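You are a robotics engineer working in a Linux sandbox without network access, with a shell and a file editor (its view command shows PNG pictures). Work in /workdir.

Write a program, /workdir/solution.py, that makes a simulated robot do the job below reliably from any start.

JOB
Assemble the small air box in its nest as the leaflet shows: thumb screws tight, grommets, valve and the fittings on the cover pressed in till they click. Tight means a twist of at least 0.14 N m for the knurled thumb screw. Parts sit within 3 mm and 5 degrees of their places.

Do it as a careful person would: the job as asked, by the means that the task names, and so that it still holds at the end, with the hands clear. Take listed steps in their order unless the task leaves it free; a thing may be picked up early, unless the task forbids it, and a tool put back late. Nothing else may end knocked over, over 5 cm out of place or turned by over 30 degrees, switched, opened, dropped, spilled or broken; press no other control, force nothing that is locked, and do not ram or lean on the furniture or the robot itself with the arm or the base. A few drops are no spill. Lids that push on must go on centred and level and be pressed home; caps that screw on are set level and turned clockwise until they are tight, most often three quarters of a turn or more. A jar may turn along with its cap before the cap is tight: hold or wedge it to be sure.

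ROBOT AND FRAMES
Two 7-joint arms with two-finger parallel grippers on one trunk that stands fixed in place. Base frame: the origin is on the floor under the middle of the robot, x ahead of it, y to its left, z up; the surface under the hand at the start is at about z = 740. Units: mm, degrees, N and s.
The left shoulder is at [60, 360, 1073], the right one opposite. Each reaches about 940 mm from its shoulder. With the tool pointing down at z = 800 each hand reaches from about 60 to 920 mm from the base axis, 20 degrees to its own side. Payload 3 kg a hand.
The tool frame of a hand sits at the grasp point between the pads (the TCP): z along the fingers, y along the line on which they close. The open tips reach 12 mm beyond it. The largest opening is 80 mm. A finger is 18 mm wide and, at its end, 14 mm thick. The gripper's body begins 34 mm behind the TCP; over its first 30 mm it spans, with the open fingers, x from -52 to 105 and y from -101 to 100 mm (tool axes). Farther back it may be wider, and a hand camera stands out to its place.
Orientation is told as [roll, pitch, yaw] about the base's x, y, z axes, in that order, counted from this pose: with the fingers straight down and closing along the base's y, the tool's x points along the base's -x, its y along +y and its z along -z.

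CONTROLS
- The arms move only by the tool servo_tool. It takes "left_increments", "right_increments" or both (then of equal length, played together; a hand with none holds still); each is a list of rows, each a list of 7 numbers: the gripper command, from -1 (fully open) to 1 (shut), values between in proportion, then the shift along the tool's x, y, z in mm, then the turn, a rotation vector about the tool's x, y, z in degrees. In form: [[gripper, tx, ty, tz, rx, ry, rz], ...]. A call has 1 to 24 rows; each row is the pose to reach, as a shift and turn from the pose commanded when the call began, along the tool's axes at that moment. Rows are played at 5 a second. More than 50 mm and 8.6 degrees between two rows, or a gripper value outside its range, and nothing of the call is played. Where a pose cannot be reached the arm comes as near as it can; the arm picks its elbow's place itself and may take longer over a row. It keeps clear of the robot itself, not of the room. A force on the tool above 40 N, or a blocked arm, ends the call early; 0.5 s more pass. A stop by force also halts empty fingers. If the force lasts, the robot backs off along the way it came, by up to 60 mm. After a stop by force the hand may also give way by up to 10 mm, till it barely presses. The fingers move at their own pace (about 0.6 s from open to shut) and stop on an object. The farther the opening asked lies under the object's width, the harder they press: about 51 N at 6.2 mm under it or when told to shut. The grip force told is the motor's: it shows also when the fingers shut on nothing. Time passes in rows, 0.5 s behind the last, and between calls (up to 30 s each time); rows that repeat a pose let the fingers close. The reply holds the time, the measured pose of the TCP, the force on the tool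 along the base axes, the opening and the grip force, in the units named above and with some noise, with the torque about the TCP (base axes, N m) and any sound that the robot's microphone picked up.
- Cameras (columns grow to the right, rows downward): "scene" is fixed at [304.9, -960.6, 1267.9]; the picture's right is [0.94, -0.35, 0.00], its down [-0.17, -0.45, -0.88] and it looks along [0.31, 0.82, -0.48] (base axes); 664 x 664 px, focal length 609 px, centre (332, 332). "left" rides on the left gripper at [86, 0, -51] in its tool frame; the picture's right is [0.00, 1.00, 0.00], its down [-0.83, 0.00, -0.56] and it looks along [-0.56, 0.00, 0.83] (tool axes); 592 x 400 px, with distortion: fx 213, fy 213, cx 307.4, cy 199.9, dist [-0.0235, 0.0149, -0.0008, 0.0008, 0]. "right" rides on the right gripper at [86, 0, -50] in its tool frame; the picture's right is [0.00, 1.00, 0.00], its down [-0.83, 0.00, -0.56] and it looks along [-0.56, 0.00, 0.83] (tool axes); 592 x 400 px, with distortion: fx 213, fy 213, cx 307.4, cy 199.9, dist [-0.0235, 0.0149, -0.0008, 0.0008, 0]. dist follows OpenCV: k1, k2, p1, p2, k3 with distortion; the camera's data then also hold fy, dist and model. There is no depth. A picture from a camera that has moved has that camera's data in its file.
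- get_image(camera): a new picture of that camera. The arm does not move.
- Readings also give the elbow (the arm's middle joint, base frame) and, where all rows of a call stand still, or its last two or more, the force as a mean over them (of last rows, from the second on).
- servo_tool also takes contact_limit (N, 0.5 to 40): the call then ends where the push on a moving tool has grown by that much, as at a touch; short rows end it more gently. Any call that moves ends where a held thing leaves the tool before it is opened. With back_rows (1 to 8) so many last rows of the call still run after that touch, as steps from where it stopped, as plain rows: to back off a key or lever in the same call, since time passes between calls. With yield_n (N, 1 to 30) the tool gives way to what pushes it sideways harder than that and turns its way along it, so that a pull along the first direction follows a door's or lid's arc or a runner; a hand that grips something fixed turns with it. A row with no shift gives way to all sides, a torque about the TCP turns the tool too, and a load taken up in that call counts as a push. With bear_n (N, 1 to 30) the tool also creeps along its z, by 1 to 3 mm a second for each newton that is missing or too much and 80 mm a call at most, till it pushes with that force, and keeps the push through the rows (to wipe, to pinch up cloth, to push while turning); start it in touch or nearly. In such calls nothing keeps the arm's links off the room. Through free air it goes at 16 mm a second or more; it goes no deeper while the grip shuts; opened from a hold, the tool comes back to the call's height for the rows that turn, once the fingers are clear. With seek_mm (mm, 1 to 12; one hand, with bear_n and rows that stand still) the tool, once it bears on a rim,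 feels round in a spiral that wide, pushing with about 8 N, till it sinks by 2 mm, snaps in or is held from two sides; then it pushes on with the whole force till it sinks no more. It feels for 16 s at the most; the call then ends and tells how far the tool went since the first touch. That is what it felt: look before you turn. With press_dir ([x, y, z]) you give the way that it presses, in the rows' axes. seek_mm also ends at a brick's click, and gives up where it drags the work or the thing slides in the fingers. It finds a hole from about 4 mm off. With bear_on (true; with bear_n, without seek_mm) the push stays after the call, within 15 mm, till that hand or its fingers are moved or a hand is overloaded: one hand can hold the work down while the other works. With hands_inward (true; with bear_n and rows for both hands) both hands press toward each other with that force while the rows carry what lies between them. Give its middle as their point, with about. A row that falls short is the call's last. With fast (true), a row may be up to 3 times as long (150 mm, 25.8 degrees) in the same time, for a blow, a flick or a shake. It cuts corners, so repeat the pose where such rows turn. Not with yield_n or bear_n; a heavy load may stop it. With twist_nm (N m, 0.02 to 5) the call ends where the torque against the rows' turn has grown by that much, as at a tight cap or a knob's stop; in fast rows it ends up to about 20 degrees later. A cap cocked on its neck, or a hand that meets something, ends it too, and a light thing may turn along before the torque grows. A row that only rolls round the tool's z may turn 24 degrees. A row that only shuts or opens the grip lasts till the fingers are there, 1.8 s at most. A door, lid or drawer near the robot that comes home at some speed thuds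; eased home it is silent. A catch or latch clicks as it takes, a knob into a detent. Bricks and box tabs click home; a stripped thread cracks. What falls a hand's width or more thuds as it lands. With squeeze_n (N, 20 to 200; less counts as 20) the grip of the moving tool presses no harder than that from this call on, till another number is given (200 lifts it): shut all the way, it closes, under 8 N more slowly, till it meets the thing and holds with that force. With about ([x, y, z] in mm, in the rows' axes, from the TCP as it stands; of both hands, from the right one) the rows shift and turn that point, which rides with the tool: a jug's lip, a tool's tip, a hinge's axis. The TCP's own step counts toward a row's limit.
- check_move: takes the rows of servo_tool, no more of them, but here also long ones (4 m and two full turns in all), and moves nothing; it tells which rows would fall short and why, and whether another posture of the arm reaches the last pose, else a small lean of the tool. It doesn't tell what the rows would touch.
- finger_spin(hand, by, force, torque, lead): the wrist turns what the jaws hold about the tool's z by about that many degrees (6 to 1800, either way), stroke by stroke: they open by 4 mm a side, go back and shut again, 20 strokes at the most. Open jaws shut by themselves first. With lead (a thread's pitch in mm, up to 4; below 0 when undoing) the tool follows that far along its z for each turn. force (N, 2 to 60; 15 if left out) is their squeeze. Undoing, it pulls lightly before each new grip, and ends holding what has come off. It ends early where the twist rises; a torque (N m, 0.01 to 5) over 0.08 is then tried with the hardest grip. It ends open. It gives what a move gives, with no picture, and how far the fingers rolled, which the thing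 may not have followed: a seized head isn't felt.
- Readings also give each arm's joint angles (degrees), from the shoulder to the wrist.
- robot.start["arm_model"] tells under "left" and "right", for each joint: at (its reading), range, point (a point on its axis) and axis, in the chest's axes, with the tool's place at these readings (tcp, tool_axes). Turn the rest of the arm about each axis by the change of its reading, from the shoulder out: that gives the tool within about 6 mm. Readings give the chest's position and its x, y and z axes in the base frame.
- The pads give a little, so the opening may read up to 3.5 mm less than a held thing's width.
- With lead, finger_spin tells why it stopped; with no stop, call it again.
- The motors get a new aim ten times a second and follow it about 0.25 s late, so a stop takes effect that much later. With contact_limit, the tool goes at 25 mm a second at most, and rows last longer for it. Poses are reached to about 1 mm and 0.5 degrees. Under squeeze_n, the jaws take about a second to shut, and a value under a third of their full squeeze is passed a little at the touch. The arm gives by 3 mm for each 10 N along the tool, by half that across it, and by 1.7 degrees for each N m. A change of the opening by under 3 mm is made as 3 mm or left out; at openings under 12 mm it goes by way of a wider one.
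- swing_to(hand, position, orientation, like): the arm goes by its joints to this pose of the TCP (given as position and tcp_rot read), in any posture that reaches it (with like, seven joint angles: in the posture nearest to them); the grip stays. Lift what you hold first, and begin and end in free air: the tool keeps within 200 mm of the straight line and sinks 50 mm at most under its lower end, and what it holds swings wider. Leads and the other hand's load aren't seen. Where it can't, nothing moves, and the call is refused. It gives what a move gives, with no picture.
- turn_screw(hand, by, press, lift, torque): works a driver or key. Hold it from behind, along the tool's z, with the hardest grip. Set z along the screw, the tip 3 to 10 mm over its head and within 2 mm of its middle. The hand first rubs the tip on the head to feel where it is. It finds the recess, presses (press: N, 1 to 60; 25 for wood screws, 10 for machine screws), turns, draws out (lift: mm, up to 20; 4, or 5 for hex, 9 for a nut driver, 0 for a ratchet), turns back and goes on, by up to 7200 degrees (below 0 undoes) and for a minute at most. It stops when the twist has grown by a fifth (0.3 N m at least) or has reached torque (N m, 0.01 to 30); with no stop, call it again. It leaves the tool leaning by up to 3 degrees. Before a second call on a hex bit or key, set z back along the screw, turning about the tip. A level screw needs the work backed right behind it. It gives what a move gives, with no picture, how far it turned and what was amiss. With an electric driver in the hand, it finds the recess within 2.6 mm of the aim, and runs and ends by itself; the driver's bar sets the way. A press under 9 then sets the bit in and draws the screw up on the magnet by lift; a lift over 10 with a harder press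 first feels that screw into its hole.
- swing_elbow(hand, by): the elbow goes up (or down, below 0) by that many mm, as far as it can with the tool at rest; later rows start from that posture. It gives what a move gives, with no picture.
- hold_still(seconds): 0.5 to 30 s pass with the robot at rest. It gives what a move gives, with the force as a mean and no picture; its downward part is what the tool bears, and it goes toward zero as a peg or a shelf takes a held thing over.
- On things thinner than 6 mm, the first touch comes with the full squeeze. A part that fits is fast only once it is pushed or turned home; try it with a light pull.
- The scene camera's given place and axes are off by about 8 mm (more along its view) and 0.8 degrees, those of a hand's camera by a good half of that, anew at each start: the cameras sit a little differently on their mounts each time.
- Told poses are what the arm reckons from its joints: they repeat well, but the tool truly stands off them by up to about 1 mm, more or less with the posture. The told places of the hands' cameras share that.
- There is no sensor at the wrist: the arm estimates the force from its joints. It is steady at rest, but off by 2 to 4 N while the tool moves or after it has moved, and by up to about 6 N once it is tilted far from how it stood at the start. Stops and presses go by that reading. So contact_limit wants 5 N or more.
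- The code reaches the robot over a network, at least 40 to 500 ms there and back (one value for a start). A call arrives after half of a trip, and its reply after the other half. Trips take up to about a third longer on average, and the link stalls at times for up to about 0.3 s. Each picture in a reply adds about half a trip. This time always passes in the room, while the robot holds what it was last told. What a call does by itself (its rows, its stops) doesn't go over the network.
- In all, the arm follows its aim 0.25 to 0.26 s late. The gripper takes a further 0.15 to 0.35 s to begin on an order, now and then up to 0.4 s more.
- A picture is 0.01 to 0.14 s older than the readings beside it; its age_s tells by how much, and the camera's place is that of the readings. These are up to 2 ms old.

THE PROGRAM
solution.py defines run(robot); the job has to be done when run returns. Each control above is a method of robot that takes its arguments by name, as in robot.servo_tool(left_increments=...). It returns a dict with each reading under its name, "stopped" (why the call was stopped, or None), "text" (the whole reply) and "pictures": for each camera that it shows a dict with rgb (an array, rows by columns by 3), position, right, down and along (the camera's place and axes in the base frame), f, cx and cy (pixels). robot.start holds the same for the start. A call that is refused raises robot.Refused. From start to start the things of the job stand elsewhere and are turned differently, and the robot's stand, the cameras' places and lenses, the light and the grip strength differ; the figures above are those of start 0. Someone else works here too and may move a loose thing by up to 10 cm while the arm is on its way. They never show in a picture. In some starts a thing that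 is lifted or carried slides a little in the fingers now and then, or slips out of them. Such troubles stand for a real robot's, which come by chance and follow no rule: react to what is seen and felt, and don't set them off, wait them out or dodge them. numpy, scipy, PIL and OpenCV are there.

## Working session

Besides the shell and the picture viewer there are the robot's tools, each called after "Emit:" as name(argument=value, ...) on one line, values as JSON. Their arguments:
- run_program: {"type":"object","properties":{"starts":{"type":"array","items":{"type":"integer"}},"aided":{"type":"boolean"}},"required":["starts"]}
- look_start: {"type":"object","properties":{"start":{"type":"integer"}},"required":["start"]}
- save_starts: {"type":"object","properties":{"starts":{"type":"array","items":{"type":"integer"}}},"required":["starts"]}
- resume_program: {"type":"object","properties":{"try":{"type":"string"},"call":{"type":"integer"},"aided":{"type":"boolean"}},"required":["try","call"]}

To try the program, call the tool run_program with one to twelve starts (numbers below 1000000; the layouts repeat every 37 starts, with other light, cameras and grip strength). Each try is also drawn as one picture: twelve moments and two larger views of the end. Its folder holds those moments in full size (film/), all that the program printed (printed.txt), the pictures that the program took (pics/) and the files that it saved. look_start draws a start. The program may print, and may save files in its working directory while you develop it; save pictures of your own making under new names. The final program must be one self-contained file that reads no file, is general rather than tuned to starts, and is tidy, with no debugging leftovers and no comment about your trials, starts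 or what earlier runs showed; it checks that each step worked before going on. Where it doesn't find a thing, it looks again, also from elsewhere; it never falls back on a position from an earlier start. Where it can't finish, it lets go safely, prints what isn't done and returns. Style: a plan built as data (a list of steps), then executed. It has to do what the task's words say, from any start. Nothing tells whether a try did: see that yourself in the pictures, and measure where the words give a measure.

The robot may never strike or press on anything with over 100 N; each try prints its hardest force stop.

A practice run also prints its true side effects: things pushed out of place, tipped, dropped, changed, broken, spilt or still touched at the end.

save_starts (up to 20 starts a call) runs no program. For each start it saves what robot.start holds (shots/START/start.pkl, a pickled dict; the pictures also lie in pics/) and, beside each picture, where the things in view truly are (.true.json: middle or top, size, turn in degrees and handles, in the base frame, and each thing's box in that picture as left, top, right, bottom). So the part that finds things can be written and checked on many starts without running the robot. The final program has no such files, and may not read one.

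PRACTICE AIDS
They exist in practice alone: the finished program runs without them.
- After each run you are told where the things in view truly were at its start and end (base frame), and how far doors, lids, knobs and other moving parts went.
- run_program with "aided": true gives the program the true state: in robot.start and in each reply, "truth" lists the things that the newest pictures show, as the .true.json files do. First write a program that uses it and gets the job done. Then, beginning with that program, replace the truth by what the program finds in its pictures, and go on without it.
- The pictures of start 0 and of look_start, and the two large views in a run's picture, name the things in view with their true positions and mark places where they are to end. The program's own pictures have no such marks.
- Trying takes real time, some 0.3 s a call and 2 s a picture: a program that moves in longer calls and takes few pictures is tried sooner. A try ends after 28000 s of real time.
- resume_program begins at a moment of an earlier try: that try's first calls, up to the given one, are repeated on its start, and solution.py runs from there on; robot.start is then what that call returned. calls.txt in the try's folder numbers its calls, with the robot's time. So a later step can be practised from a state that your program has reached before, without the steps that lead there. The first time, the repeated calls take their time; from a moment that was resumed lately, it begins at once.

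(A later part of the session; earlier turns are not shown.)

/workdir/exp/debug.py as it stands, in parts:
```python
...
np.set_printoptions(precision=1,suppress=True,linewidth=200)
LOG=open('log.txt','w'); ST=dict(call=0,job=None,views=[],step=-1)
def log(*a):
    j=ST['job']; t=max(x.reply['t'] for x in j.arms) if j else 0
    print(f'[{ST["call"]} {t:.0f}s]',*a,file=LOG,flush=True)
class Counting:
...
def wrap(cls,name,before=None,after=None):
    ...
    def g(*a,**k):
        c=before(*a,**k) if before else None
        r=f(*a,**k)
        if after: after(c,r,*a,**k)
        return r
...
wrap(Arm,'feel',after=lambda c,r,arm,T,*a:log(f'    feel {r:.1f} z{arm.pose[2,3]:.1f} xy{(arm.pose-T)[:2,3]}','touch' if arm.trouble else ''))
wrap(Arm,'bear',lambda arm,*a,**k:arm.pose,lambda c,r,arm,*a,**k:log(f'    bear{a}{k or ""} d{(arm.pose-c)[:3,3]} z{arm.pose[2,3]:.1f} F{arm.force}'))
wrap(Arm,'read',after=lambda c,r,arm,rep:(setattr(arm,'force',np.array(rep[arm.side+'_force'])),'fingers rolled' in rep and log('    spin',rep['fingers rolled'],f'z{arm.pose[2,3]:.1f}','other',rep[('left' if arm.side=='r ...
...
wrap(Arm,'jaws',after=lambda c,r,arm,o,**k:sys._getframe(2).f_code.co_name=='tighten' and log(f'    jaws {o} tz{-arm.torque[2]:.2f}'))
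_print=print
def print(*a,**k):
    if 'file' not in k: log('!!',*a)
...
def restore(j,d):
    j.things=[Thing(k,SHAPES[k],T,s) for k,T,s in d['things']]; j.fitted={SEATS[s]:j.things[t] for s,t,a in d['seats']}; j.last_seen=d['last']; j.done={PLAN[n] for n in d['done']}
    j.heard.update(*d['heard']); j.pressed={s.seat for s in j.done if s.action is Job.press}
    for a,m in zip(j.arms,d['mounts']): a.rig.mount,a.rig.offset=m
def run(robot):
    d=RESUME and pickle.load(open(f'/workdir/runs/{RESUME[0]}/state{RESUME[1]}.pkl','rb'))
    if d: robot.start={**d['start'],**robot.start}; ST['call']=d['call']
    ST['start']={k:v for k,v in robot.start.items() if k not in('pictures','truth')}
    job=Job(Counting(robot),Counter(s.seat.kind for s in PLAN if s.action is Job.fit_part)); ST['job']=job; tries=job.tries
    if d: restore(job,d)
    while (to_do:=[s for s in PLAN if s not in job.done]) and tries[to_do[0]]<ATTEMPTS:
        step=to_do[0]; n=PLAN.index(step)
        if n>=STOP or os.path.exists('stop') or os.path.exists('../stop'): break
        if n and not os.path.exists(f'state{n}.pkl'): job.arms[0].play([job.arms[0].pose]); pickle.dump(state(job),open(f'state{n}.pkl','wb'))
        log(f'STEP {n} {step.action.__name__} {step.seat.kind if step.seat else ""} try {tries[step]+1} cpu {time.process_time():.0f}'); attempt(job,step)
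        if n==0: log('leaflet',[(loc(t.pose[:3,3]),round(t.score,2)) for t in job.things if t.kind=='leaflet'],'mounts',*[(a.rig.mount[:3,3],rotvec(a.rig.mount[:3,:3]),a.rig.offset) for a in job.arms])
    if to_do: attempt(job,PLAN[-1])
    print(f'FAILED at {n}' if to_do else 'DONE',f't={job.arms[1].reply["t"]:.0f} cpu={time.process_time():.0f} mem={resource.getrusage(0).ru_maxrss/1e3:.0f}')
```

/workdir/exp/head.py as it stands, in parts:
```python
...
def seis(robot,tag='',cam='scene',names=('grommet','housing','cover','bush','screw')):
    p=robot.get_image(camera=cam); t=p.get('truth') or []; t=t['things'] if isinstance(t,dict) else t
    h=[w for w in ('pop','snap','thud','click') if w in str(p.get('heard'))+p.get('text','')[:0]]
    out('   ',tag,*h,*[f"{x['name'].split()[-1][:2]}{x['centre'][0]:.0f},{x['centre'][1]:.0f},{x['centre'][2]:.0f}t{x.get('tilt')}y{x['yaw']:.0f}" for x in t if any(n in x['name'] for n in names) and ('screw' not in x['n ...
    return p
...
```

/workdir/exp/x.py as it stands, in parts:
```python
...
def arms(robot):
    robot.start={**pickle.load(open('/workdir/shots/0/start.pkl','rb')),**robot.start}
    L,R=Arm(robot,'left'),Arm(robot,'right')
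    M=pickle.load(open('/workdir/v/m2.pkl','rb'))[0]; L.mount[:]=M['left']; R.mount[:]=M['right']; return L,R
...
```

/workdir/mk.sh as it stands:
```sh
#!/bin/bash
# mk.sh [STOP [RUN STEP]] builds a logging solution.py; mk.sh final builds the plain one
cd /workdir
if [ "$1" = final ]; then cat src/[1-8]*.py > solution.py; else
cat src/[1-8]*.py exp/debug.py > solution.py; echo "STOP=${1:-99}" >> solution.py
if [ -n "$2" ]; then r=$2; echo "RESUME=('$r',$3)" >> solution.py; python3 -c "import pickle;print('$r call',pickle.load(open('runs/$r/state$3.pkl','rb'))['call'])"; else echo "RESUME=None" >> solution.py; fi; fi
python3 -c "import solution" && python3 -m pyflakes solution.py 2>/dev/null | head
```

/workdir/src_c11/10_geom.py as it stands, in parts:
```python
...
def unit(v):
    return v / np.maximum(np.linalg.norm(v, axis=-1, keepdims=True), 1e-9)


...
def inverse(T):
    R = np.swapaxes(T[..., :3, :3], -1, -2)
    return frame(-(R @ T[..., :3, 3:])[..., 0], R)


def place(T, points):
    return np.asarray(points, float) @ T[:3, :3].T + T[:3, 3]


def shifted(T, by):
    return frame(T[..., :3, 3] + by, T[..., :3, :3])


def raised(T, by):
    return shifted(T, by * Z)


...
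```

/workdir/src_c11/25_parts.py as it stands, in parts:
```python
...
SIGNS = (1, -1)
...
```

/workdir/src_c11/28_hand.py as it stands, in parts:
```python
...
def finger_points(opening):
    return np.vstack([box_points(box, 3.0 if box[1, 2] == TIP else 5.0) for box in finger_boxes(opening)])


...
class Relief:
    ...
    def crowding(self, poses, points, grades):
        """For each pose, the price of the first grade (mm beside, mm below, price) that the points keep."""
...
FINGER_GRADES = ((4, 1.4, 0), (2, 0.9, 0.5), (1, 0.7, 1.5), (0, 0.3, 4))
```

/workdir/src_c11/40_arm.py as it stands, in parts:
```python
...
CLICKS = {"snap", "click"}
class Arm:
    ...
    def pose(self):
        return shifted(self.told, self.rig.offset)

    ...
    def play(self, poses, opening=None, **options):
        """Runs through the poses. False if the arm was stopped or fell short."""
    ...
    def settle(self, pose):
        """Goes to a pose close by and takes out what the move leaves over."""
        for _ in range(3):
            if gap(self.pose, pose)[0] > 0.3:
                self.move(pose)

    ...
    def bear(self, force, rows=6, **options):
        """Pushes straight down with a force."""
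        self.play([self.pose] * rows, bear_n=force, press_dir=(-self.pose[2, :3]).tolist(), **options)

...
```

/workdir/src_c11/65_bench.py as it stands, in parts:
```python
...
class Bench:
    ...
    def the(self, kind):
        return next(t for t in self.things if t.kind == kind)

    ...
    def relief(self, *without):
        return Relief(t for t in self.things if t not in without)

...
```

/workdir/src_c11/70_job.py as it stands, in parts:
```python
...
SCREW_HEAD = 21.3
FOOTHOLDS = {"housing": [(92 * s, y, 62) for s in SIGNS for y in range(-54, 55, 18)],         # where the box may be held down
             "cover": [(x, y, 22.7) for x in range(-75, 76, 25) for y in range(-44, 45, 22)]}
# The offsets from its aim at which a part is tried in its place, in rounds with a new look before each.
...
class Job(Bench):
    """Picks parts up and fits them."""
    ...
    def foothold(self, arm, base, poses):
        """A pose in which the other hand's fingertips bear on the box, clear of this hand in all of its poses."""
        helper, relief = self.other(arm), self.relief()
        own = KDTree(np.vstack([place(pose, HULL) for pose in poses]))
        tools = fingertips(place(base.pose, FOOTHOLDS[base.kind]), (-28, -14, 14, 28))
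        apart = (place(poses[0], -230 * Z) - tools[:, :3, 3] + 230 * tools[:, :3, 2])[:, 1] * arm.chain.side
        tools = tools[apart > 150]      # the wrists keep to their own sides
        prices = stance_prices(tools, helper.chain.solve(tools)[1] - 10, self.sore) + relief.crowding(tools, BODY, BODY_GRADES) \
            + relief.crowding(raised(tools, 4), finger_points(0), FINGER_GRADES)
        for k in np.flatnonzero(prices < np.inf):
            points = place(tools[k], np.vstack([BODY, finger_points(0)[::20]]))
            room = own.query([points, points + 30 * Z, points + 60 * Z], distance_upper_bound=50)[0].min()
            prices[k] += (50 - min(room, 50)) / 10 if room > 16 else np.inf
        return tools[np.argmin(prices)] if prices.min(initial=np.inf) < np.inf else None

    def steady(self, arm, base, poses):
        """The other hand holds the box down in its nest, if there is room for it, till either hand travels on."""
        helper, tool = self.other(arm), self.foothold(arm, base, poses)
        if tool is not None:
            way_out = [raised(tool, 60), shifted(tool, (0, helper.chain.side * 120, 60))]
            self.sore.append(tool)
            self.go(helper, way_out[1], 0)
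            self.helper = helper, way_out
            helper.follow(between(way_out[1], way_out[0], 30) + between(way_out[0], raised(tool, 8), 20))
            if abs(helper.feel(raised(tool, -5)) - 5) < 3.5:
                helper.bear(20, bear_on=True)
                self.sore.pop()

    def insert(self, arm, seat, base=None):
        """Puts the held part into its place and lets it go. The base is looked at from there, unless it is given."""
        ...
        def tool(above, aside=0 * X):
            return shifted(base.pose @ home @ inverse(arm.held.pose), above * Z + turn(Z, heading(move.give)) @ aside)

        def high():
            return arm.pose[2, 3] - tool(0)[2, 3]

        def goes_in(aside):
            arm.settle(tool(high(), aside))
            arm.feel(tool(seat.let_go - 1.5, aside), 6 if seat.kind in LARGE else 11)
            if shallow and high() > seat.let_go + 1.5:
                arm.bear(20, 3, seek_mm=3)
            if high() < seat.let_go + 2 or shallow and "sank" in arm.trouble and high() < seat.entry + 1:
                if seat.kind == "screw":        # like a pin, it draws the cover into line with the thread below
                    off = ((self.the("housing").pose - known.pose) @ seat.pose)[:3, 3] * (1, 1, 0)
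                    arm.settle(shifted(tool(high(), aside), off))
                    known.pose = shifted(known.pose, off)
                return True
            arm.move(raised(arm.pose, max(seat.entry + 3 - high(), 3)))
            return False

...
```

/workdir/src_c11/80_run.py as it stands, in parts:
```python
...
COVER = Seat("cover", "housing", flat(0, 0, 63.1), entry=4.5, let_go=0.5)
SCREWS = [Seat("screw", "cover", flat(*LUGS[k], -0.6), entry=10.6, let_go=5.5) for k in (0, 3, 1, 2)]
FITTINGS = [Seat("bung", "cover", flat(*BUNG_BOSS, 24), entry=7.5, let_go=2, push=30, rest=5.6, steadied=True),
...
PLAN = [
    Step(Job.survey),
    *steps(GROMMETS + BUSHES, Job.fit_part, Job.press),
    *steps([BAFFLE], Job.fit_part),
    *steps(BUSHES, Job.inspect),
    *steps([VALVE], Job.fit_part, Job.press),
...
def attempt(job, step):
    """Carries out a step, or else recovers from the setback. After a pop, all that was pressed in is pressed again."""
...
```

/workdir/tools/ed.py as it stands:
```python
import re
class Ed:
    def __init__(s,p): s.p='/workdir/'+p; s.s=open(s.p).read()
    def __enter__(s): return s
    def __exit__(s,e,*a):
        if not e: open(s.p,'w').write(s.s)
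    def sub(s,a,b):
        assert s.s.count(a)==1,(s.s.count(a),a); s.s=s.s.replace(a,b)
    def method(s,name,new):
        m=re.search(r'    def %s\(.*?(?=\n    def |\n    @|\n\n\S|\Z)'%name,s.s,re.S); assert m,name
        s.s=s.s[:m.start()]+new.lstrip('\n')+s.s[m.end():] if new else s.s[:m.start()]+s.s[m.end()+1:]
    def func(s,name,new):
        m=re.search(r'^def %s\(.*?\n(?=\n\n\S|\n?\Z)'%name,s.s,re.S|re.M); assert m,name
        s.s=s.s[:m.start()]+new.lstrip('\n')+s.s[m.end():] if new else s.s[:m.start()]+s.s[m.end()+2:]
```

View /workdir/v/b.png

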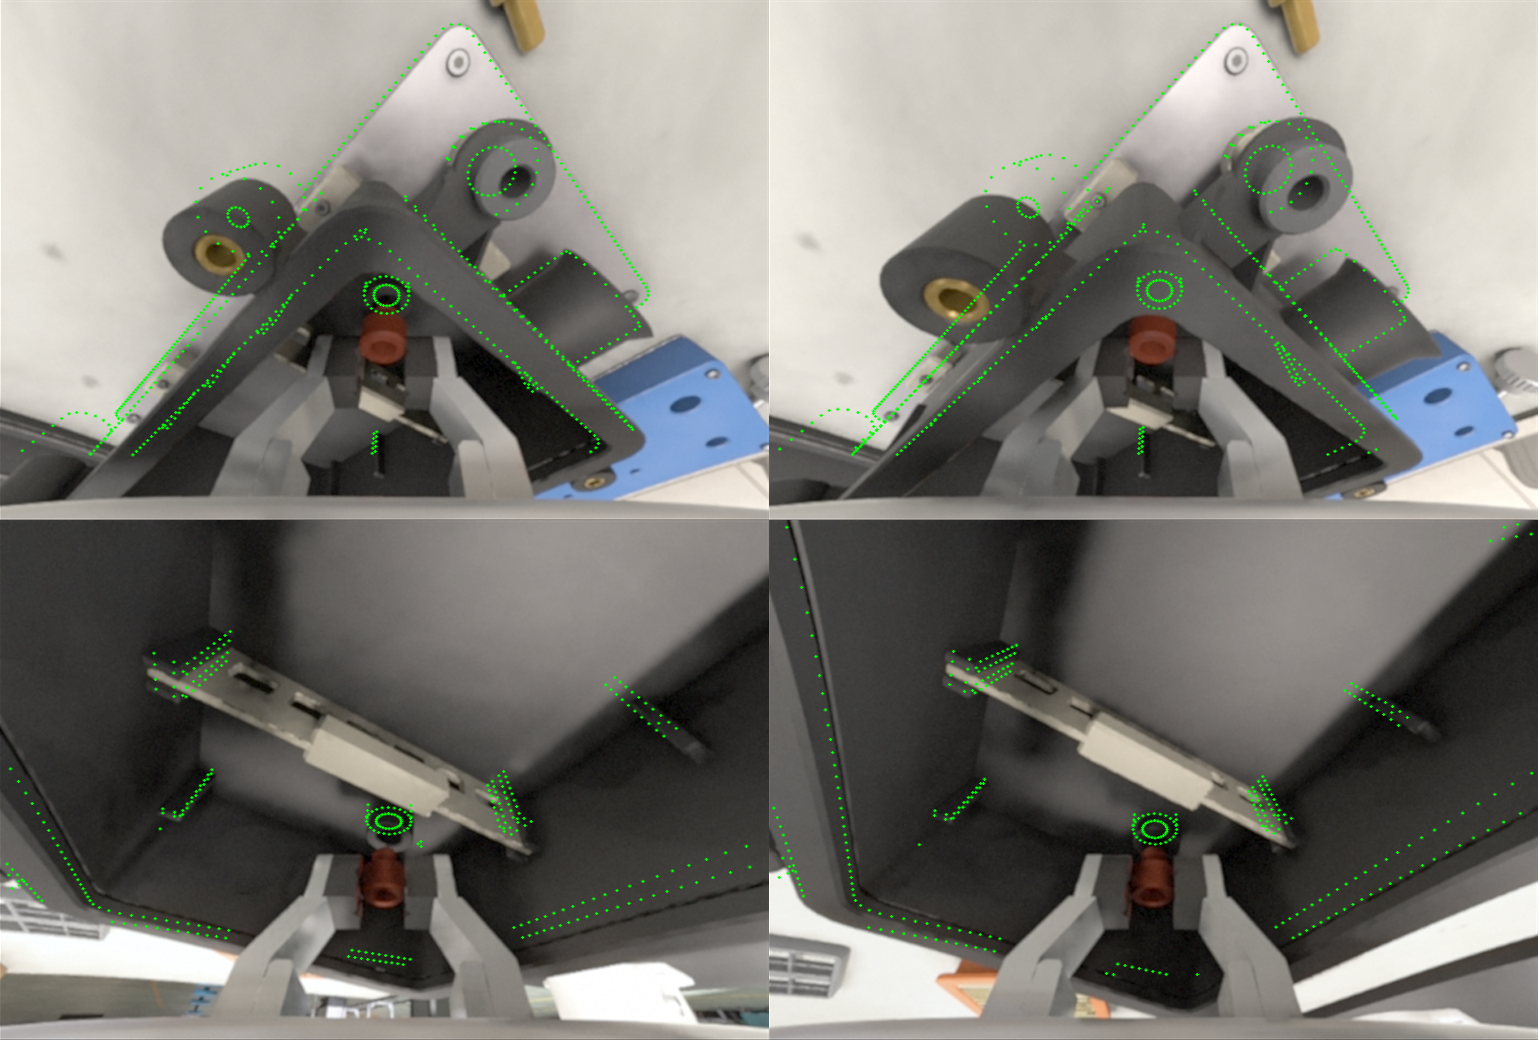

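```bash
cd /workdir && for r in runs/032_* runs/042_*; do echo "$r: $(grep 'seat cover' $r/log.txt | sed 's/.*seat cover//' | head -7 | tr '\n' ';' | sed 's/tilt/t/g; s/yaw/y/g; s/  */ /g')"; done; echo; for r in runs/042_*; do echo "== $r"; grep '!!' $r/log.txt | cut -c1-110 | head -22; done
```

```text
runs/032_start105: 
runs/032_start110: 
runs/032_start74: 
runs/032_start77: 
runs/032_start79: 
runs/032_start81: 
runs/032_start83: 
runs/032_start90: 
runs/042_start113: 
runs/042_start115: 
runs/042_start117:  [-1. 0.4 0.5] t 0.3 y 0.42; [-1. 0.2 -0.4] t 0.2 y 0.22; [-0.1 0.4 0.7] t 0.3 y 0.01; [ 0.3 -0.1 0.9] t 0.3 y 0.19; [-0.4 -0. 0.8] t 0.2 y -0.03;
runs/042_start119: 
runs/042_start121: 
runs/042_start122:  [-1.2 0.9 0.5] t 0.2 y 0.09; [-0.8 1. 0.6] t 0.1 y 0.13; [-0.6 0.9 0.2] t 0.1 y -0.28; [-0.1 0.4 0.3] t 0.1 y 0.11; [ 0.2 -0.2 0.5] t 0.1 y -0.04;
runs/042_start123:  [-0.1 1.2 0.3] t 0.2 y -0.34; [-0.1 1. 0.1] t 0.1 y -0.40; [-1.3 0.3 -0.5] t 0.1 y -0.01; [-0.2 0.5 -0. ] t 0.1 y -0.06;
runs/042_start124:  [ 0.5 -0.1 0.3] t 0.0 y -0.28; [0.7 0.5 0.6] t 0.2 y -0.33; [0. 0.1 0.5] t 0.2 y 0.12; [0.2 0. 0.5] t 0.2 y 0.04; [ 0. -0. 0.5] t 0.1 y -0.08;

== runs/042_start113
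[419 614s] !! fit_part: the right arm stopped: right hand out of reach, approached as far as the arm can
[1170 1638s] !! fit_part: no baffle is to be seen
[1172 1644s] !! FAILED at 13 t=1644 cpu=109 mem=333
== runs/042_start115
[166 292s] !! fit_part: the left arm stopped: stopped in row 10 (left hand): the held thing left the tool; the
[218 393s] !! fit_part: the grommet is not in the hand
[468 874s] !! fit_part: the jaws did not close on the grommet as planned
[912 1610s] !! fit_part: the grommet does not go in
[946 1682s] !! press: the grommet does not sit as deep as it should
[1119 1915s] !! fit_part: the grommet does not go in
[1489 2572s] !! press: the grommet does not sit as deep as it should
[2166 3730s] !! press: the grommet does not sit as deep as it should
[2260 3906s] !! fit_part: the jaws did not close on the grommet as planned
[2283 3950s] !! fit_part: the grommet has moved
[2307 4002s] !! fit_part: the grommet has moved
[2331 4055s] !! fit_part: the grommet has moved
[2357 4109s] !! fit_part: the grommet has moved
[2396 4185s] !! fit_part: the jaws did not close on the grommet as planned
[2421 4240s] !! fit_part: the grommet has moved
[2423 4246s] !! FAILED at 1 t=4246 cpu=317 mem=334
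== runs/042_start117
[161 212s] !! fit_part: the grommet does not go in
[227 315s] !! fit_part: the grommet has moved
[1007 1618s] !! fit_part: the right arm stopped: stopped in row 4 (right hand): the held thing left the tool; 
[1171 2053s] !! press: the bush does not sit as deep as it should
[1859 3051s] !! fit_part: no bush is to be seen
[1861 3057s] !! FAILED at 7 t=3057 cpu=132 mem=334
== runs/042_start119
[512 1005s] !! fit_part: the hand met something on its way to the valve
[536 1067s] !! fit_part: the hand met something on its way to the valve
[560 1128s] !! fit_part: the hand met something on its way to the valve
[579 1179s] !! fit_part: the hand met something on its way to the valve
[598 1228s] !! fit_part: the hand met something on its way to the valve
[621 1284s] !! fit_part: the hand met something on its way to the valve
[641 1338s] !! fit_part: the hand met something on its way to the valve
[664 1401s] !! fit_part: the hand met something on its way to the valve
[686 1460s] !! fit_part: the hand met something on its way to the valve
[708 1517s] !! fit_part: the hand met something on its way to the valve
[712 1528s] !! FAILED at 14 t=1528 cpu=98 mem=330
== runs/042_start121
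[295 410s] !! fit_part: the grommet does not go in
[412 638s] !! fit_part: the grommet is not where it was set down
[515 829s] !! fit_part: the grommet has moved
[527 851s] !! fit_part: the grommet has moved
[540 874s] !! fit_part: the grommet has moved
[549 892s] !! fit_part: the grommet has moved
[560 913s] !! fit_part: the grommet has moved
[573 936s] !! fit_part: the grommet has moved
[586 961s] !! fit_part: the grommet has moved
[599 984s] !! fit_part: the grommet has moved
[611 1006s] !! fit_part: the grommet has moved
[613 1012s] !! FAILED at 5 t=808 cpu=73 mem=329
== runs/042_start122
[590 975s] !! press: the bush does not sit as deep as it should
[616 1024s] !! press: the grommet does not sit as deep as it should
[733 1219s] !! press: the grommet does not sit as deep as it should
[756 1263s] !! fit_part: the right arm stopped: stopped in row 16 (right hand): the held thing left the tool; 
[971 1574s] !! fit_part: the bush does not go in
[1154 1860s] !! fit_part: the right arm stopped: stopped in row 4 (right hand): the held thing left the tool; 
[1192 1914s] !! fit_part: the right arm stopped: stopped in row 4 (right hand): the held thing left the tool; 
[1488 2529s] !! fit_part: the screw is not where it was set down
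[1589 2809s] !! tighten: a screw does not draw down
[1947 3715s] !! fit_part: the sensor is not where it was set down
[2643 4890s] !! DONE t=4890 cpu=241 mem=345
== runs/042_start123
[233 349s] !! fit_part: the grommet does not go in
[662 1075s] !! press: the bush does not sit as deep as it should
[745 1224s] !! fit_part: the left arm stopped: stopped in row 4 (left hand): the held thing left the tool; the
[953 1628s] !! fit_part: the bush does not come to lie as needed
[1123 1974s] !! fit_part: the bush does not come to lie as needed
[1286 2289s] !! fit_part: the right arm stopped: stopped in row 17 (right hand): the held thing left the tool;
[1378 2458s] !! fit_part: the right arm stopped: stopped in row 5 (right hand): the held thing left the tool; 
[1631 2909s] !! fit_part: the right arm stopped: stopped in row 4 (right hand): the held thing left the tool; 
[1904 3546s] !! locate_base: the cover is not in its place
[1905 3548s] !! locate_base: the cover is not in its place
[1906 3549s] !! locate_base: the cover is not in its place
[1906 3549s] !! locate_base: the cover is not in its place
[1906 3549s] !! locate_base: the cover is not in its place
[1906 3549s] !! locate_base: the cover is not in its place
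[1906 3549s] !! locate_base: the cover is not in its place
[1906 3549s] !! locate_base: the cover is not in its place
[1906 3549s] !! locate_base: the cover is not in its place
[1906 3549s] !! locate_base: the cover is not in its place
[1906 3549s] !! hands_clear: no way for the right hand
[1906 3549s] !! FAILED at 28 t=3549 cpu=230 mem=326
== runs/042_start124
[367 535s] !! fit_part: the bush does not go in
[1122 1916s] !! tighten: no way for the left hand
[1123 1917s] !! tighten: no way for the left hand
[1124 1919s] !! tighten: no way for the left hand
[1124 1919s] !! tighten: no way for the left hand
[1124 1919s] !! tighten: no way for the left hand
[1124 1919s] !! tighten: no way for the left hand
[1124 1919s] !! tighten: no way for the left hand
[1124 1919s] !! tighten: no way for the left hand
[1124 1919s] !! tighten: no way for the left hand
[1124 1919s] !! tighten: no way for the left hand
[1124 1919s] !! hands_clear: no way for the left hand
[1124 1919s] !! FAILED at 31 t=1846 cpu=86 mem=327
```

```bash
cd /workdir
python3 - <<'EOF'
import sys; sys.path.insert(0,'tools')
from ed import Ed
with Ed('src/40_arm.py') as e:
    e.method('bear','''    def bear(self, force, rows=6, way=-Z, **options):
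        """Pushes with a force, straight down if no other way is given. The arm gives twice as much along the tool as across."""
        self.play([self.pose] * rows, bear_n=force, press_dir=unit(way @ self.pose[:3, :3] * (1, 1, 2)).tolist(), **options)
''')
with Ed('src/70_job.py') as e:
    e.sub('''FOOTHOLDS = {"housing": [(92 * s, y, 62) for s in SIGNS for y in range(-54, 55, 18)],         # where the box may be held down
''','''FOOTHOLDS = {"housing": [(92 * s, y, 62) for s in SIGNS for y in (-18, 0, 18)],       # where the box may be held down
''')
    e.sub('''            + relief.crowding(raised(tools, 4), finger_points(0), FINGER_GRADES)
''','''            + relief.crowding(raised(tools, 4), finger_points(0), FINGER_GRADES) \\
            + np.sum((place(inverse(base.pose), tools[:, :3, 3])[:, :2] / (70, 35)) ** 2, 1)
''')
    e.sub('''                helper.bear(20, bear_on=True)
''','''                inward = (self.the("housing").pose[:3, 3] - tool[:3, 3]) * (0.002, 0.003, 0)     # so that the box can't tip
                helper.bear(25, 6, inward - Z, bear_on=True)
''')
    e.sub('''                if seat.kind == "screw":        # like a pin, it draws the cover into line with the thread below
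                    off = ((self.the("housing").pose - known.pose) @ seat.pose)[:3, 3] * (1, 1, 0)
                    arm.settle(shifted(tool(high(), aside), off))
                    known.pose = shifted(known.pose, off)
''','')
with Ed('src/80_run.py') as e:
    e.sub('entry=10.6, let_go=5.5)','entry=10.6, let_go=5.5, steadied=True)')
with Ed('exp/debug.py') as e:
    e.sub("j.done={PLAN[n] for n in d['done']}","j.done={PLAN[m] for n in d['done'] for m in ([n] if n<14 or int(RESUME[0][:3])>42 else {14:[14,15,16,17],15:[18,19,20,21]}.get(n,[n+6]))}")
    e.sub("lambda c,r,arm,*a,**k:log(f'    bear{a}{k or \"\"}","lambda c,r,arm,*a,**k:log(f'    bear{a[:2]}{k or \"\"}")
EOF
sed -n '/def locate(self/,/return True/p' src/70_job.py; grep -n "STEP" runs/042_start124/log.txt | sed -n '18,36p'; ./mk.sh 41 042_start124 19
```

```text
    def locate(self, thing, seat):
        """Looks how a part lies on its base. False if it is off its seat."""
        arm = next((arm for arm in self.arms if not arm.parked), self.nearer_arm(thing.middle))
        views = self.look_round(arm, thing.skin[::len(thing.skin) // 30], (140, 180, 230), 3, self.relief(thing))
        base, seen = self.the(seat.base), fit(thing, views, self.beside(thing))
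        if seen.score < 0.2:
            raise Setback(f"the {thing.kind} is not in its place")
        thing.pose = base.pose @ inverse(self.sighted(base, views).pose) @ seen.pose
        if not self.lies_in(thing, seat):
            return False
        thing.pose = flat(*thing.pose[:2, 3], self.seated(seat).pose[2, 3], heading(thing.pose))
        return True
291:[711 1097s] STEP 16 fit_part grid try 1 cpu 60
311:[759 1175s] STEP 17 fit_part filter try 1 cpu 62
327:[798 1238s] STEP 18 fit_part cover try 1 cpu 64
346:[844 1311s] STEP 19 locate_base screw try 1 cpu 66
351:[853 1320s] STEP 20 fit_part screw try 1 cpu 66
366:[889 1369s] STEP 21 start_screw screw try 1 cpu 68
373:[903 1437s] STEP 22 locate_base screw try 1 cpu 68
377:[912 1450s] STEP 23 fit_part screw try 1 cpu 68
393:[951 1506s] STEP 24 start_screw screw try 1 cpu 70
399:[965 1573s] STEP 25 locate_base screw try 1 cpu 70
404:[975 1589s] STEP 26 fit_part screw try 1 cpu 71
424:[1014 1643s] STEP 27 start_screw screw try 1 cpu 73
431:[1029 1711s] STEP 28 locate_base screw try 1 cpu 73
438:[1041 1728s] STEP 29 fit_part screw try 1 cpu 73
465:[1108 1841s] STEP 30 start_screw screw try 1 cpu 83
472:[1122 1916s] STEP 31 tighten screw try 1 cpu 84
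475:[1123 1917s] STEP 31 tighten screw try 2 cpu 84
478:[1124 1919s] STEP 31 tighten screw try 3 cpu 84
481:[1124 1919s] STEP 31 tighten screw try 4 cpu 84
042_start124 call 844
```

```bash
cd /workdir && python3 - <<'EOF'
import sys; sys.path.insert(0,'tools')
from ed import Ed
with Ed('exp/debug.py') as e:
    e.sub("_print=print\n",'''def seis(tag):
    if not ST.get('aided'): return
    p=ST['job'].arms[0].robot.get_image(camera='scene'); t=p['truth']; t=t['things'] if isinstance(t,dict) else t
    ST['job'].heard|={w for w in CLICKS|{'pop'} if w in str(p.get('heard'))}
    H=ST['job'].the('housing').pose
    f=lambda n,g:' '.join(g(x,place(inverse(H),np.array(x['centre'],float))) for x in sorted(t,key=lambda x:x['centre']) if n in x['name'] and np.linalg.norm((np.array(x['centre'])-H[:3,3])[:2])<135)
    log('      truth',tag,'bu',f('bush',lambda x,p:f"z{x['centre'][2]:.0f}y{x['yaw']:.0f}"),'gr',f('grommet',lambda x,p:f"{x['centre'][2]:.0f}"),'sc',f('screw',lambda x,p:"%.0f,%.0f,%.0f"%tuple(x['centre'])+f"t{x.get('tilt')}"),'co',f('cover',lambda x,p:"%.0f,%.0f,%.0f"%tuple(x['centre'])),'ho',f('housing',lambda x,p:"%.0f,%.0f"%tuple(x['centre'][:2])))
if SEIS:
    wrap(Job,'steady',after=lambda *a:seis('steady')); wrap(Job,'grip_screw',after=lambda *a:seis('grip')); wrap(Arm,'spin',after=lambda *a:seis('spin'))
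    wrap(Job,'insert',after=lambda *a:seis('insert'))
_print=print
''')
    e.sub("LOG=open(","SEIS=os.path.exists('/workdir/SEIS')\nLOG=open(")
    e.sub("    if d: restore(job,d)\n","    if d: restore(job,d)\n    ST['aided']='truth' in robot.start or SEIS\n")
    e.sub("; attempt(job,step)\n        if n==0","; attempt(job,step)\n        if n>1 and step.action not in (Job.inspect,Job.locate_base): seis('')\n        if n==0")
EOF
touch SEIS; ./mk.sh 41 042_start124 19
```

```text
042_start124 call 844
```

Emit:
resume_program(try="042_start124", call=844, aided=true)

```text
start 124: the program ran to its end; ended at 2764 s after 558 calls; force stops 2, the hardest at 40 N; side effects: none; picture: runs/051_start124/film.png
truly, at the start (base frame, mm): water baffle middle [673.0, -127.0, 751.0], turned -178.0 degrees; support grid middle [709.0, 444.0, 744.0], turned -160.0 degrees; small filter element middle [438.0, 466.0, 758.0], turned -87.0 degrees; small air box cover middle [503.0, -226.0, 769.0], turned 113.0 degrees; brass bush middle [519.0, 264.0, 752.0], turned -124.0 degrees; brass bush middle [864.0, -177.0, 752.0], turned 144.0 degrees; brass bush middle [398.0, -2.0, 752.0], turned -139.0 degrees; flow straightener middle [833.0, -274.0, 753.0], turned -15.0 degrees; mounting grommet middle [608.0, 262.0, 749.0], turned -48.0 degrees; mounting grommet middle [476.0, 318.0, 749.0], turned -179.0 degrees; mounting grommet middle [702.0, 124.0, 760.0], turned -90.0 degrees; knurled thumb screw middle [756.0, 257.0, 748.0], turned -132.0 degrees; knurled thumb screw middle [748.0, 124.0, 765.0], turned -90.0 degrees; knurled thumb screw middle [748.0, 76.0, 765.0], turned -90.0 degrees; knurled thumb screw middle [748.0, 28.0, 765.0],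 turned -90.0 degrees; drain valve middle [681.0, 254.0, 749.0], turned -13.0 degrees
truly, at the end (base frame, mm): small air box cover middle [561.0, 100.0, 832.0], turned -90.0 degrees; brass bush middle [527.0, -17.0, 771.0], turned -53.0 degrees; brass bush middle [593.0, -15.0, 782.0], turned -136.0 degrees; brass bush middle [527.0, 219.0, 771.0], turned 14.0 degrees; flow straightener middle [833.0, -274.0, 753.0], turned -15.0 degrees; mounting grommet middle [526.0, 219.0, 766.0], turned -62.0 degrees; mounting grommet middle [594.0, -17.0, 766.0], turned 141.0 degrees; mounting grommet middle [526.0, -17.0, 766.0], turned 63.0 degrees; knurled thumb screw middle [637.0, 171.0, 819.0], turned -44.0 degrees; knurled thumb screw middle [483.0, 171.0, 819.0], turned 28.0 degrees; knurled thumb screw middle [483.0, 31.0, 819.0], turned 134.0 degrees; knurled thumb screw middle [637.0, 30.0, 819.0], turned 142.0 degrees; blanking bung middle [760.0, -54.0, 750.0], turned 114.0 degrees; air temperature sensor middle [804.0, -141.0, 749.0], turned -149.0 degrees; breather elbow middle [703.0, -386.0, 748.0], turned 169.0 degrees; outlet dust cap middle [746.0, -233.0, 767.0], turned -41.0 degrees
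FAILED at 41 t=2764 cpu=33 mem=211
```

```bash
cd /workdir; cut -c1-200 runs/051*/log.txt | grep -v "load \|sighted\|measured\|stance\|swing" | head -190
```

```text
[845 1312s] STEP 25 locate_base screw try 1 cpu 1
[853 1320s]   seat cover [1.  0.4 0.8] tilt 0.3 yaw -0.25
[854 1321s] STEP 26 fit_part screw try 1 cpu 2
[862 1341s]   way R w21/35 d8y-0-d8y90 t0H (0.1/0.1)
[869 1352s]     feel -0.8 z786.0 xy[0.1 0.5] 
[872 1356s]     grip True w20.9/21.3 gf39.7
[874 1357s]   insert
[876 1362s]   steady
[879 1371s]     feel 6.6 z842.2 xy[0.4 0.5] touch
[880 1373s]     bear(25, 6){'bear_on': True} d[ 1.  -1.  -0.5] z841.7 F[-1.9  5.  24.8]
[880 1373s]   steadied ('left', 'd28y-120', array([-71.5,   1. , 101.7]))
[881 1373s]       truth steady bu z771y-126 z771y-52 z771y-155 gr 766 766 766 sc 636,28,849t1 co 561,98,832 ho 
[890 1382s]     feel 0.3 z859.7 xy[-0.2 -0.5] 
[894 1387s]     feel -0.3 z849.5 xy[-0.5  0.1] 
[896 1387s]      heard pop
[897 1390s]   released at [72.6 77.4 67. ] tilt 0.9
[898 1390s]       truth insert bu z771y-52 z772y-69 z771y-160 gr 766 767 766 sc 637,31,824t0 co 560,101,832 ho 
[899 1390s]       truth  bu z771y-52 z772y-69 z771y-160 gr 766 767 766 sc 637,31,824t0 co 560,101,832 ho 
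[900 1392s] STEP 2 press grommet try 1 cpu 5
[901 1392s]       truth  bu z771y-52 z772y-69 z771y-160 gr 766 767 766 sc 637,31,824t0 co 560,101,832 ho 
[902 1393s] STEP 4 press grommet try 1 cpu 5
[903 1393s]       truth  bu z771y-52 z772y-69 z771y-160 gr 766 767 766 sc 637,31,824t0 co 560,101,832 ho 
[904 1394s] STEP 6 press grommet try 1 cpu 5
[905 1394s]       truth  bu z771y-52 z772y-69 z771y-160 gr 766 767 766 sc 637,31,824t0 co 560,101,832 ho 
[906 1395s] STEP 8 press bush try 1 cpu 5
[913 1410s]     feel 4.1 z795.6 xy[ 0.7 -0.7] touch
[914 1412s]     bear(30, 8) d[ 0.5  0.1 -0.2] z795.4 F[-9.1  2.6 29.8]
[916 1414s]       truth  bu z771y-52 z772y-69 z771y-160 gr 767 766 766 sc 637,30,824t0 co 560,101,832 ho 560,100
[917 1415s] STEP 10 press bush try 1 cpu 5
[921 1427s]     feel 5.1 z796.6 xy[-0.   0.1] touch
[922 1427s]      heard snap
[922 1430s]     bear(30, 8) d[ 0.5  0.5 -1.5] z795.1 F[-10.1  -7.6  29.5]
[924 1431s]       truth  bu z771y-69 z771y-52 z771y-160 gr 766 766 766 sc 637,30,824t0 co 560,101,832 ho 560,100
[925 1432s] STEP 12 press bush try 1 cpu 5
[928 1439s]     feel 3.8 z795.3 xy[0.5 0.1] touch
[929 1442s]     bear(30, 8) d[ 0.3  0.3 -0.3] z795.0 F[-11.5  -9.3  30.8]
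[931 1443s]       truth  bu z771y-52 z771y-69 z771y-160 gr 766 766 766 sc 637,31,824t0 co 560,101,832 ho 560,100
[932 1444s] STEP 18 press valve try 1 cpu 6
[933 1444s]       truth  bu z771y-52 z771y-69 z771y-160 gr 766 766 766 sc 637,31,824t0 co 560,101,832 ho 560,100
[934 1445s] STEP 27 start_screw screw try 1 cpu 6
[936 1448s]   steady
[939 1457s]     feel 6.5 z842.1 xy[-0.1  0. ] touch
[940 1459s]     bear(25, 6){'bear_on': True} d[ 1.5 -0.5 -0.2] z841.9 F[-3.8  4.8 23.2]
[940 1459s]   steadied ('left', 'd28y-90', array([-71.2,   2.1, 101.9]))
[941 1459s]       truth steady bu z771y-52 z771y-69 z771y-160 gr 766 766 766 sc 637,30,824t0 co 561,100,832 ho 
[946 1465s]     feel -0.2 z845.3 xy[-0.2 -0.6] 
[952 1473s]     grip True w20.9/21.3 gf39.0
[953 1473s]       truth grip bu z771y-69 z771y-52 z771y-161 gr 766 766 766 sc 638,30,824t0 co 561,99,832 ho 561,100
[954 1538s]     spin 900.0 z844.0 other [-3.4, 3.1, 25.3]
[955 1538s]       truth spin bu z771y-69 z771y-52 z771y-161 gr 766 766 766 sc 637,30,822t0 co 561,99,832 ho 560,100
[958 1540s]       truth  bu z771y-69 z771y-52 z771y-161 gr 766 766 766 sc 637,30,822t0 co 561,99,832 ho 560,100
[959 1541s] STEP 28 locate_base screw try 1 cpu 7
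[970 1561s]   seat cover [0.8 0.3 0.8] tilt 0.1 yaw 0.12
[971 1563s] STEP 29 fit_part screw try 1 cpu 7
[981 1580s]   way L w21/35 d0y-45-d0y-90 t0H (0.1/0.1)
[989 1594s]     feel -0.4 z786.6 xy[ 0.5 -0.1] 
[992 1598s]     grip True w20.5/21.3 gf39.2
[994 1600s]   insert
[996 1604s]   steady
[999 1613s]     feel 6.2 z840.8 xy[0.8 0.8] touch
[1000 1615s]     bear(25, 6){'bear_on': True} d[ 0.   0.2 -0.2] z840.6 F[-5.4 -9.  25.4]
[1000 1615s]   steadied ('right', 'd13y150', array([ 71.8,  40.3, 100.6]))
[1001 1615s]       truth steady bu z771y-69 z771y-52 z771y-161 gr 766 766 766 sc 482,170,849t1 638,30,822t0 co 561,99,832 ho 
[1006 1621s]     feel 0.1 z859.8 xy[-0.3 -0.1] 
[1010 1626s]     feel 0.1 z850.2 xy[-0.3  0.1] 
[1013 1630s]   released at [-69.7 -77.   66.7] tilt 1.0
[1014 1630s]       truth insert bu z771y-69 z771y-52 z771y-160 gr 766 766 766 sc 483,170,824t0 638,31,822t0 co 561,100,832 ho 560,100
[1015 1630s]       truth  bu z771y-69 z771y-52 z771y-160 gr 766 766 766 sc 483,170,824t0 638,31,822t0 co 561,100,832 ho 560,100
[1016 1631s] STEP 30 start_screw screw try 1 cpu 9
[1020 1641s]   steady
[1023 1650s]     feel 6.2 z841.8 xy[ 0.8 -0.3] touch
[1024 1652s]     bear(25, 6){'bear_on': True} d[-0.2  0.4 -0.2] z841.6 F[ -3.8 -11.1  24. ]
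[1024 1652s]   steadied ('right', 'd28y150', array([ 74.5,  43.1, 101.6]))
[1025 1652s]       truth steady bu z771y-52 z771y-69 z771y-160 gr 766 766 766 sc 483,170,824t0 638,31,822t0 co 561,100,832 ho 560,101
[1030 1659s]     feel 0.1 z845.6 xy[-0.7  0.5] 
[1036 1666s]     grip True w20.3/21.3 gf41.9
[1037 1666s]       truth grip bu z771y-52 z771y-69 z771y-160 gr 766 766 766 sc 483,170,824t0 638,31,822t0 co 561,100,832 ho 
[1038 1728s]     spin 900.0 z844.7 other [-2.0, -8.8, 25.3]
[1039 1728s]       truth spin bu z771y-52 z771y-69 z771y-160 gr 766 766 766 sc 483,170,822t0 637,31,822t0 co 560,101,832 ho 
[1042 1730s]       truth  bu z771y-52 z771y-69 z771y-160 gr 766 766 766 sc 483,170,822t0 637,31,822t0 co 560,101,832 ho 
[1043 1731s] STEP 31 locate_base screw try 1 cpu 10
[1054 1752s]   seat cover [-0.3  0.1  0.6] tilt 0.1 yaw 0.30
[1055 1754s] STEP 32 fit_part screw try 1 cpu 11
[1064 1774s]   way R w21/35 d15y45-d15y90 t0H (0.2/0.2)
[1069 1784s]     feel -0.1 z786.8 xy[-0.   0.2] 
[1072 1788s]     grip True w20.5/21.3 gf38.7
[1074 1790s]   insert
[1076 1795s]   steady
[1081 1806s]     feel 6.6 z842.2 xy[-0.2 -0. ] touch
[1082 1808s]     bear(25, 6){'bear_on': True} d[ 0.7 -1.2 -0.4] z841.8 F[-5.8  4.2 24. ]
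[1082 1808s]   steadied ('left', 'd28y-90', array([-46.8,   0.4, 101.8]))
[1083 1808s]       truth steady bu z771y-52 gr 766 sc 482,30,847t1 483,170,822t0 637,31,822t0 co 561,100,832 ho 560,100
[1092 1817s]     feel -0.0 z858.9 xy[0.4 0.2] 
[1096 1822s]     feel -0.0 z849.3 xy[-0.5 -0.4] 
[1099 1825s]   released at [ 70.3 -75.7  66.6] tilt 0.2
[1100 1825s]       truth insert bu z771y-69 z771y-52 z771y-161 gr 766 766 766 sc 484,30,824t0 484,170,822t0 638,30,822t0 co 561,99,832 ho 
[1101 1825s]       truth  bu z771y-69 z771y-52 z771y-161 gr 766 766 766 sc 484,30,824t0 484,170,822t0 638,30,822t0 co 561,99,832 ho 
[1102 1826s] STEP 33 start_screw screw try 1 cpu 13
[1109 1839s]   steady
[1112 1847s]     feel 6.6 z842.2 xy[1.4 0.5] touch
[1113 1849s]     bear(25, 6){'bear_on': True} d[ 0.2 -0.5 -0.3] z841.9 F[-4.2  6.6 24. ]
[1113 1849s]   steadied ('left', 'd28y-105', array([-73.2,  22.7, 101.9]))
[1114 1849s]       truth steady bu z771y-69 z771y-52 z771y-161 gr 766 766 766 sc 484,30,824t0 484,170,822t0 638,30,822t0 co 561,99,832 ho 
[1119 1855s]     feel 0.2 z845.7 xy[-0.5 -0.1] 
[1123 1860s]     grip True w20.3/21.3 gf42.1
[1124 1860s]       truth grip bu z771y-69 z771y-52 z771y-161 gr 766 766 766 sc 484,30,824t0 484,170,822t0 638,30,822t0 co 561,99,832 ho 561,100
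[1125 1916s]     spin 900.0 z845.7 other [-4.2, 6.6, 24.5]
[1126 1916s]       truth spin bu z771y-69 z771y-52 z771y-161 gr 766 766 766 sc 483,30,822t0 484,170,822t0 637,29,822t0 co 561,99,832 ho 560,100
[1129 1920s]       truth  bu z771y-69 z771y-52 z771y-161 gr 766 766 766 sc 483,30,822t0 484,170,822t0 637,29,822t0 co 561,99,832 ho 560,100
[1130 1920s] STEP 34 locate_base screw try 1 cpu 14
[1140 1940s]   seat cover [ 0.5 -0.   1. ] tilt 0.1 yaw 0.09
[1141 1941s] STEP 35 fit_part screw try 1 cpu 15
[1150 1955s]   way L* w24/36 d17r13y33-d17y91 t75 (2.0/2.1)
[1158 1979s]     feel -0.2 z761.3 xy[ 0.6 -0.4] 
[1161 1983s]     grip True w22.1/23.5 gf41.6
[1163 1985s]   set_down
[1168 2000s]     feel 2.0 z763.1 xy[ 0.4 -0.4] touch
[1170 2003s]   released at [  28.4 -249.9    2.1] tilt 74.8
[1179 2018s]   way L w21/35 u37y47-d37y-60 t0H (0.5/0.9)
[1185 2029s]     feel 0.5 z757.0 xy[0.5 0.1] 
[1188 2033s]     grip True w20.5/21.3 gf38.7
[1190 2034s]   insert
[1192 2041s]   steady
[1197 2052s]     feel 9.2 z843.8 xy[1.8 0.5] touch
[1197 2052s]   steadied ('right', 'u13y60', array([ 80.1, -23. , 103.8]))
[1198 2052s]       truth steady bu z771y-53 z771y14 z782y-136 gr 766 766 766 sc 483,30,822t0 483,170,822t0 637,30,822t0 637,169,850t3 co 560,100,832 ho 560,100
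[1203 2057s]     feel 0.1 z858.6 xy[ 0.1 -1.3] 
[1207 2062s]     feel 0.2 z849.1 xy[ 0.  -0.1] 
[1210 2065s]   released at [-70.2  78.6  67. ] tilt 1.5
[1211 2065s]       truth insert bu z771y-53 z771y13 z782y-137 gr 766 766 766 sc 483,30,822t0 483,170,822t0 637,30,822t0 637,170,824t0 co 560,99,832 ho 560,100
[1212 2065s]       truth  bu z771y-53 z771y13 z782y-137 gr 766 766 766 sc 483,30,822t0 483,170,822t0 637,30,822t0 637,170,824t0 co 560,99,832 ho 560,100
[1213 2067s] STEP 36 start_screw screw try 1 cpu 27
[1217 2076s]   steady
[1222 2087s]     feel 6.3 z841.9 xy[ 0.9 -0.1] touch
[1223 2089s]     bear(25, 6){'bear_on': True} d[ 0.7  1.7 -0.1] z841.8 F[-4.9 -8.8 22.6]
[1223 2089s]   steadied ('right', 'd28y90', array([ 71.6, -42.3, 101.8]))
[1224 2089s]       truth steady bu z771y13 z771y-53 z782y-137 gr 766 766 766 sc 483,30,822t0 483,170,822t0 637,30,822t0 637,170,824t0 co 561,100,832 ho 560,100
[1229 2095s]     feel -0.1 z845.4 xy[0.3 0.8] 
[1235 2102s]     grip True w20.5/21.3 gf38.8
[1236 2102s]       truth grip bu z771y13 z771y-53 z782y-137 gr 766 766 766 sc 483,30,822t0 483,170,822t0 637,30,822t0 637,170,824t0 co 561,101,832 ho 
[1237 2170s]     spin 900.0 z845.1 other [-4.0, -7.5, 24.3]
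[1238 2170s]       truth spin bu z771y13 z771y-53 z782y-136 gr 766 766 766 sc 483,30,822t0 483,170,822t0 637,30,822t0 637,170,822t0 co 561,101,832 ho 
[1241 2172s]       truth  bu z771y13 z771y-53 z782y-136 gr 766 766 766 sc 483,30,822t0 483,170,822t0 637,30,822t0 637,170,822t0 co 561,101,832 ho 
[1242 2173s] STEP 37 tighten screw try 1 cpu 28
[1248 2187s]   steady
[1251 2197s]     feel 7.3 z842.9 xy[-0.3  0.2] touch
[1252 2199s]     bear(25, 6){'bear_on': True} d[ 1.1 -1.8 -1.1] z841.8 F[-5.1  3.4 24.6]
[1252 2199s]   steadied ('left', 'd28y-90', array([-70.6,   0.7, 101.8]))
[1253 2199s]       truth steady bu z771y13 z771y-53 z782y-136 gr 766 766 766 sc 484,30,822t0 484,170,822t0 638,30,822t0 638,170,822t0 co 561,100,832 ho 
[1258 2206s]     feel 0.2 z843.7 xy[-0.1 -0.3] 
[1264 2214s]     grip True w20.5/21.3 gf37.8
[1265 2214s]       truth grip bu z771y13 z771y-53 z782y-136 gr 766 766 766 sc 484,30,822t0 484,170,822t0 638,30,822t0 638,170,822t0 co 561,100,832 ho 
[1266 2278s]     spin 540.0 z842.6 other [-3.6, 1.7, 24.8]
[1267 2278s]       truth spin bu z771y13 z771y-53 z782y-136 gr 766 766 766 sc 483,30,822t0 484,170,822t0 637,30,821t0 638,170,822t0 co 561,99,832 ho 
[1268 2318s]     spin 524.0 z841.6 other [8.2, -2.9, 0.4]
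[1269 2318s]       truth spin bu z771y-53 z771y14 z782y-136 gr 766 766 766 sc 483,30,822t0 483,170,822t0 637,29,819t0 637,169,822t0 co 561,99,832 ho 
[1270 2318s]      stopped: the twist at the wrist rose to the torque asked for
[1270 2331s]     spin 2.0 z842.5 other [0.3, -0.2, 4.6]
[1271 2331s]       truth spin bu z771y-53 z771y14 z782y-136 gr 766 766 766 sc 483,30,822t0 483,170,822t0 637,29,819t0 637,169,822t0 co 560,99,832 ho 
[1272 2332s]     jaws 32 tz0.03
[1276 2337s]     grip True w20.5/21.3 gf38.2
[1277 2338s]     jaws 0 tz0.02
[1278 2339s]     turn 4 tz0.01 gf37.5
[1279 2341s]     turn 17 tz-0.19 gf37.3
[1280 2342s]     jaws 32 tz0.03
[1281 2342s]       truth  bu z771y-53 z771y14 z782y-136 gr 766 766 766 sc 483,30,822t0 483,170,822t0 637,29,819t0 637,169,822t0 co 560,99,832 ho 
[1282 2343s] STEP 38 tighten screw try 1 cpu 30
[1288 2355s]   steady
[1293 2366s]     feel 6.3 z841.9 xy[ 0.8 -0.5] touch
[1294 2368s]     bear(25, 6){'bear_on': True} d[ 0.2  0.4 -0.2] z841.7 F[-3.6 -9.8 24.8]
[1294 2368s]   steadied ('right', 'd27y150', array([ 74.4,  43.1, 101.7]))
[1295 2368s]       truth steady bu z771y-53 z771y14 z782y-136 gr 766 766 766 sc 483,30,822t0 484,170,822t0 637,30,819t0 638,170,822t0 co 561,99,832 ho 
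[1300 2375s]     feel 0.1 z843.6 xy[-0.3 -0. ] 
[1306 2382s]     grip True w20.3/21.3 gf41.9
[1307 2382s]       truth grip bu z771y14 z771y-53 z782y-136 gr 766 766 766 sc 483,170,822t0 484,30,822t0 637,171,822t0 638,31,819t0 co 561,100,832 ho 560,100
[1308 2447s]     spin 1030.0 z843.0 other [-0.3, -6.6, 25.1]
[1309 2447s]       truth spin bu z771y14 z771y-53 z782y-136 gr 766 766 766 sc 483,30,822t0 483,170,820t0 637,31,819t0 637,171,822t0 co 560,100,832 ho 560,100
[1310 2447s]      stopped: the twist at the wrist rose to the torque asked for
[1310 2471s]     spin 48.0 z842.3 other [-0.4, -6.7, 25.1]
[1311 2471s]       truth spin bu z771y14 z771y-53 z782y-136 gr 766 766 766 sc 483,30,822t0 483,170,820t0 637,31,819t0 637,171,822t0 co 560,100,832 ho 560,100
[1312 2472s]     jaws 32 tz0.08
[1316 2478s]     grip True w20.3/21.3 gf37.1
[1317 2479s]     jaws 0 tz0.11
[1318 2480s]     turn 5 tz0.24 gf37.4
[1319 2482s]     turn 17 tz-0.12 gf37.9
[1320 2483s]     jaws 32 tz-0.04
[1321 2483s]       truth  bu z771y14 z771y-53 z782y-136 gr 766 766 766 sc 483,30,822t0 483,170,819t0 637,31,819t0 637,171,822t0 co 560,100,832 ho 560,100
[1322 2484s] STEP 39 tighten screw try 1 cpu 31
[1327 2496s]   steady
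[1332 2506s]     feel 7.9 z843.5 xy[-0.3  0. ] touch
```

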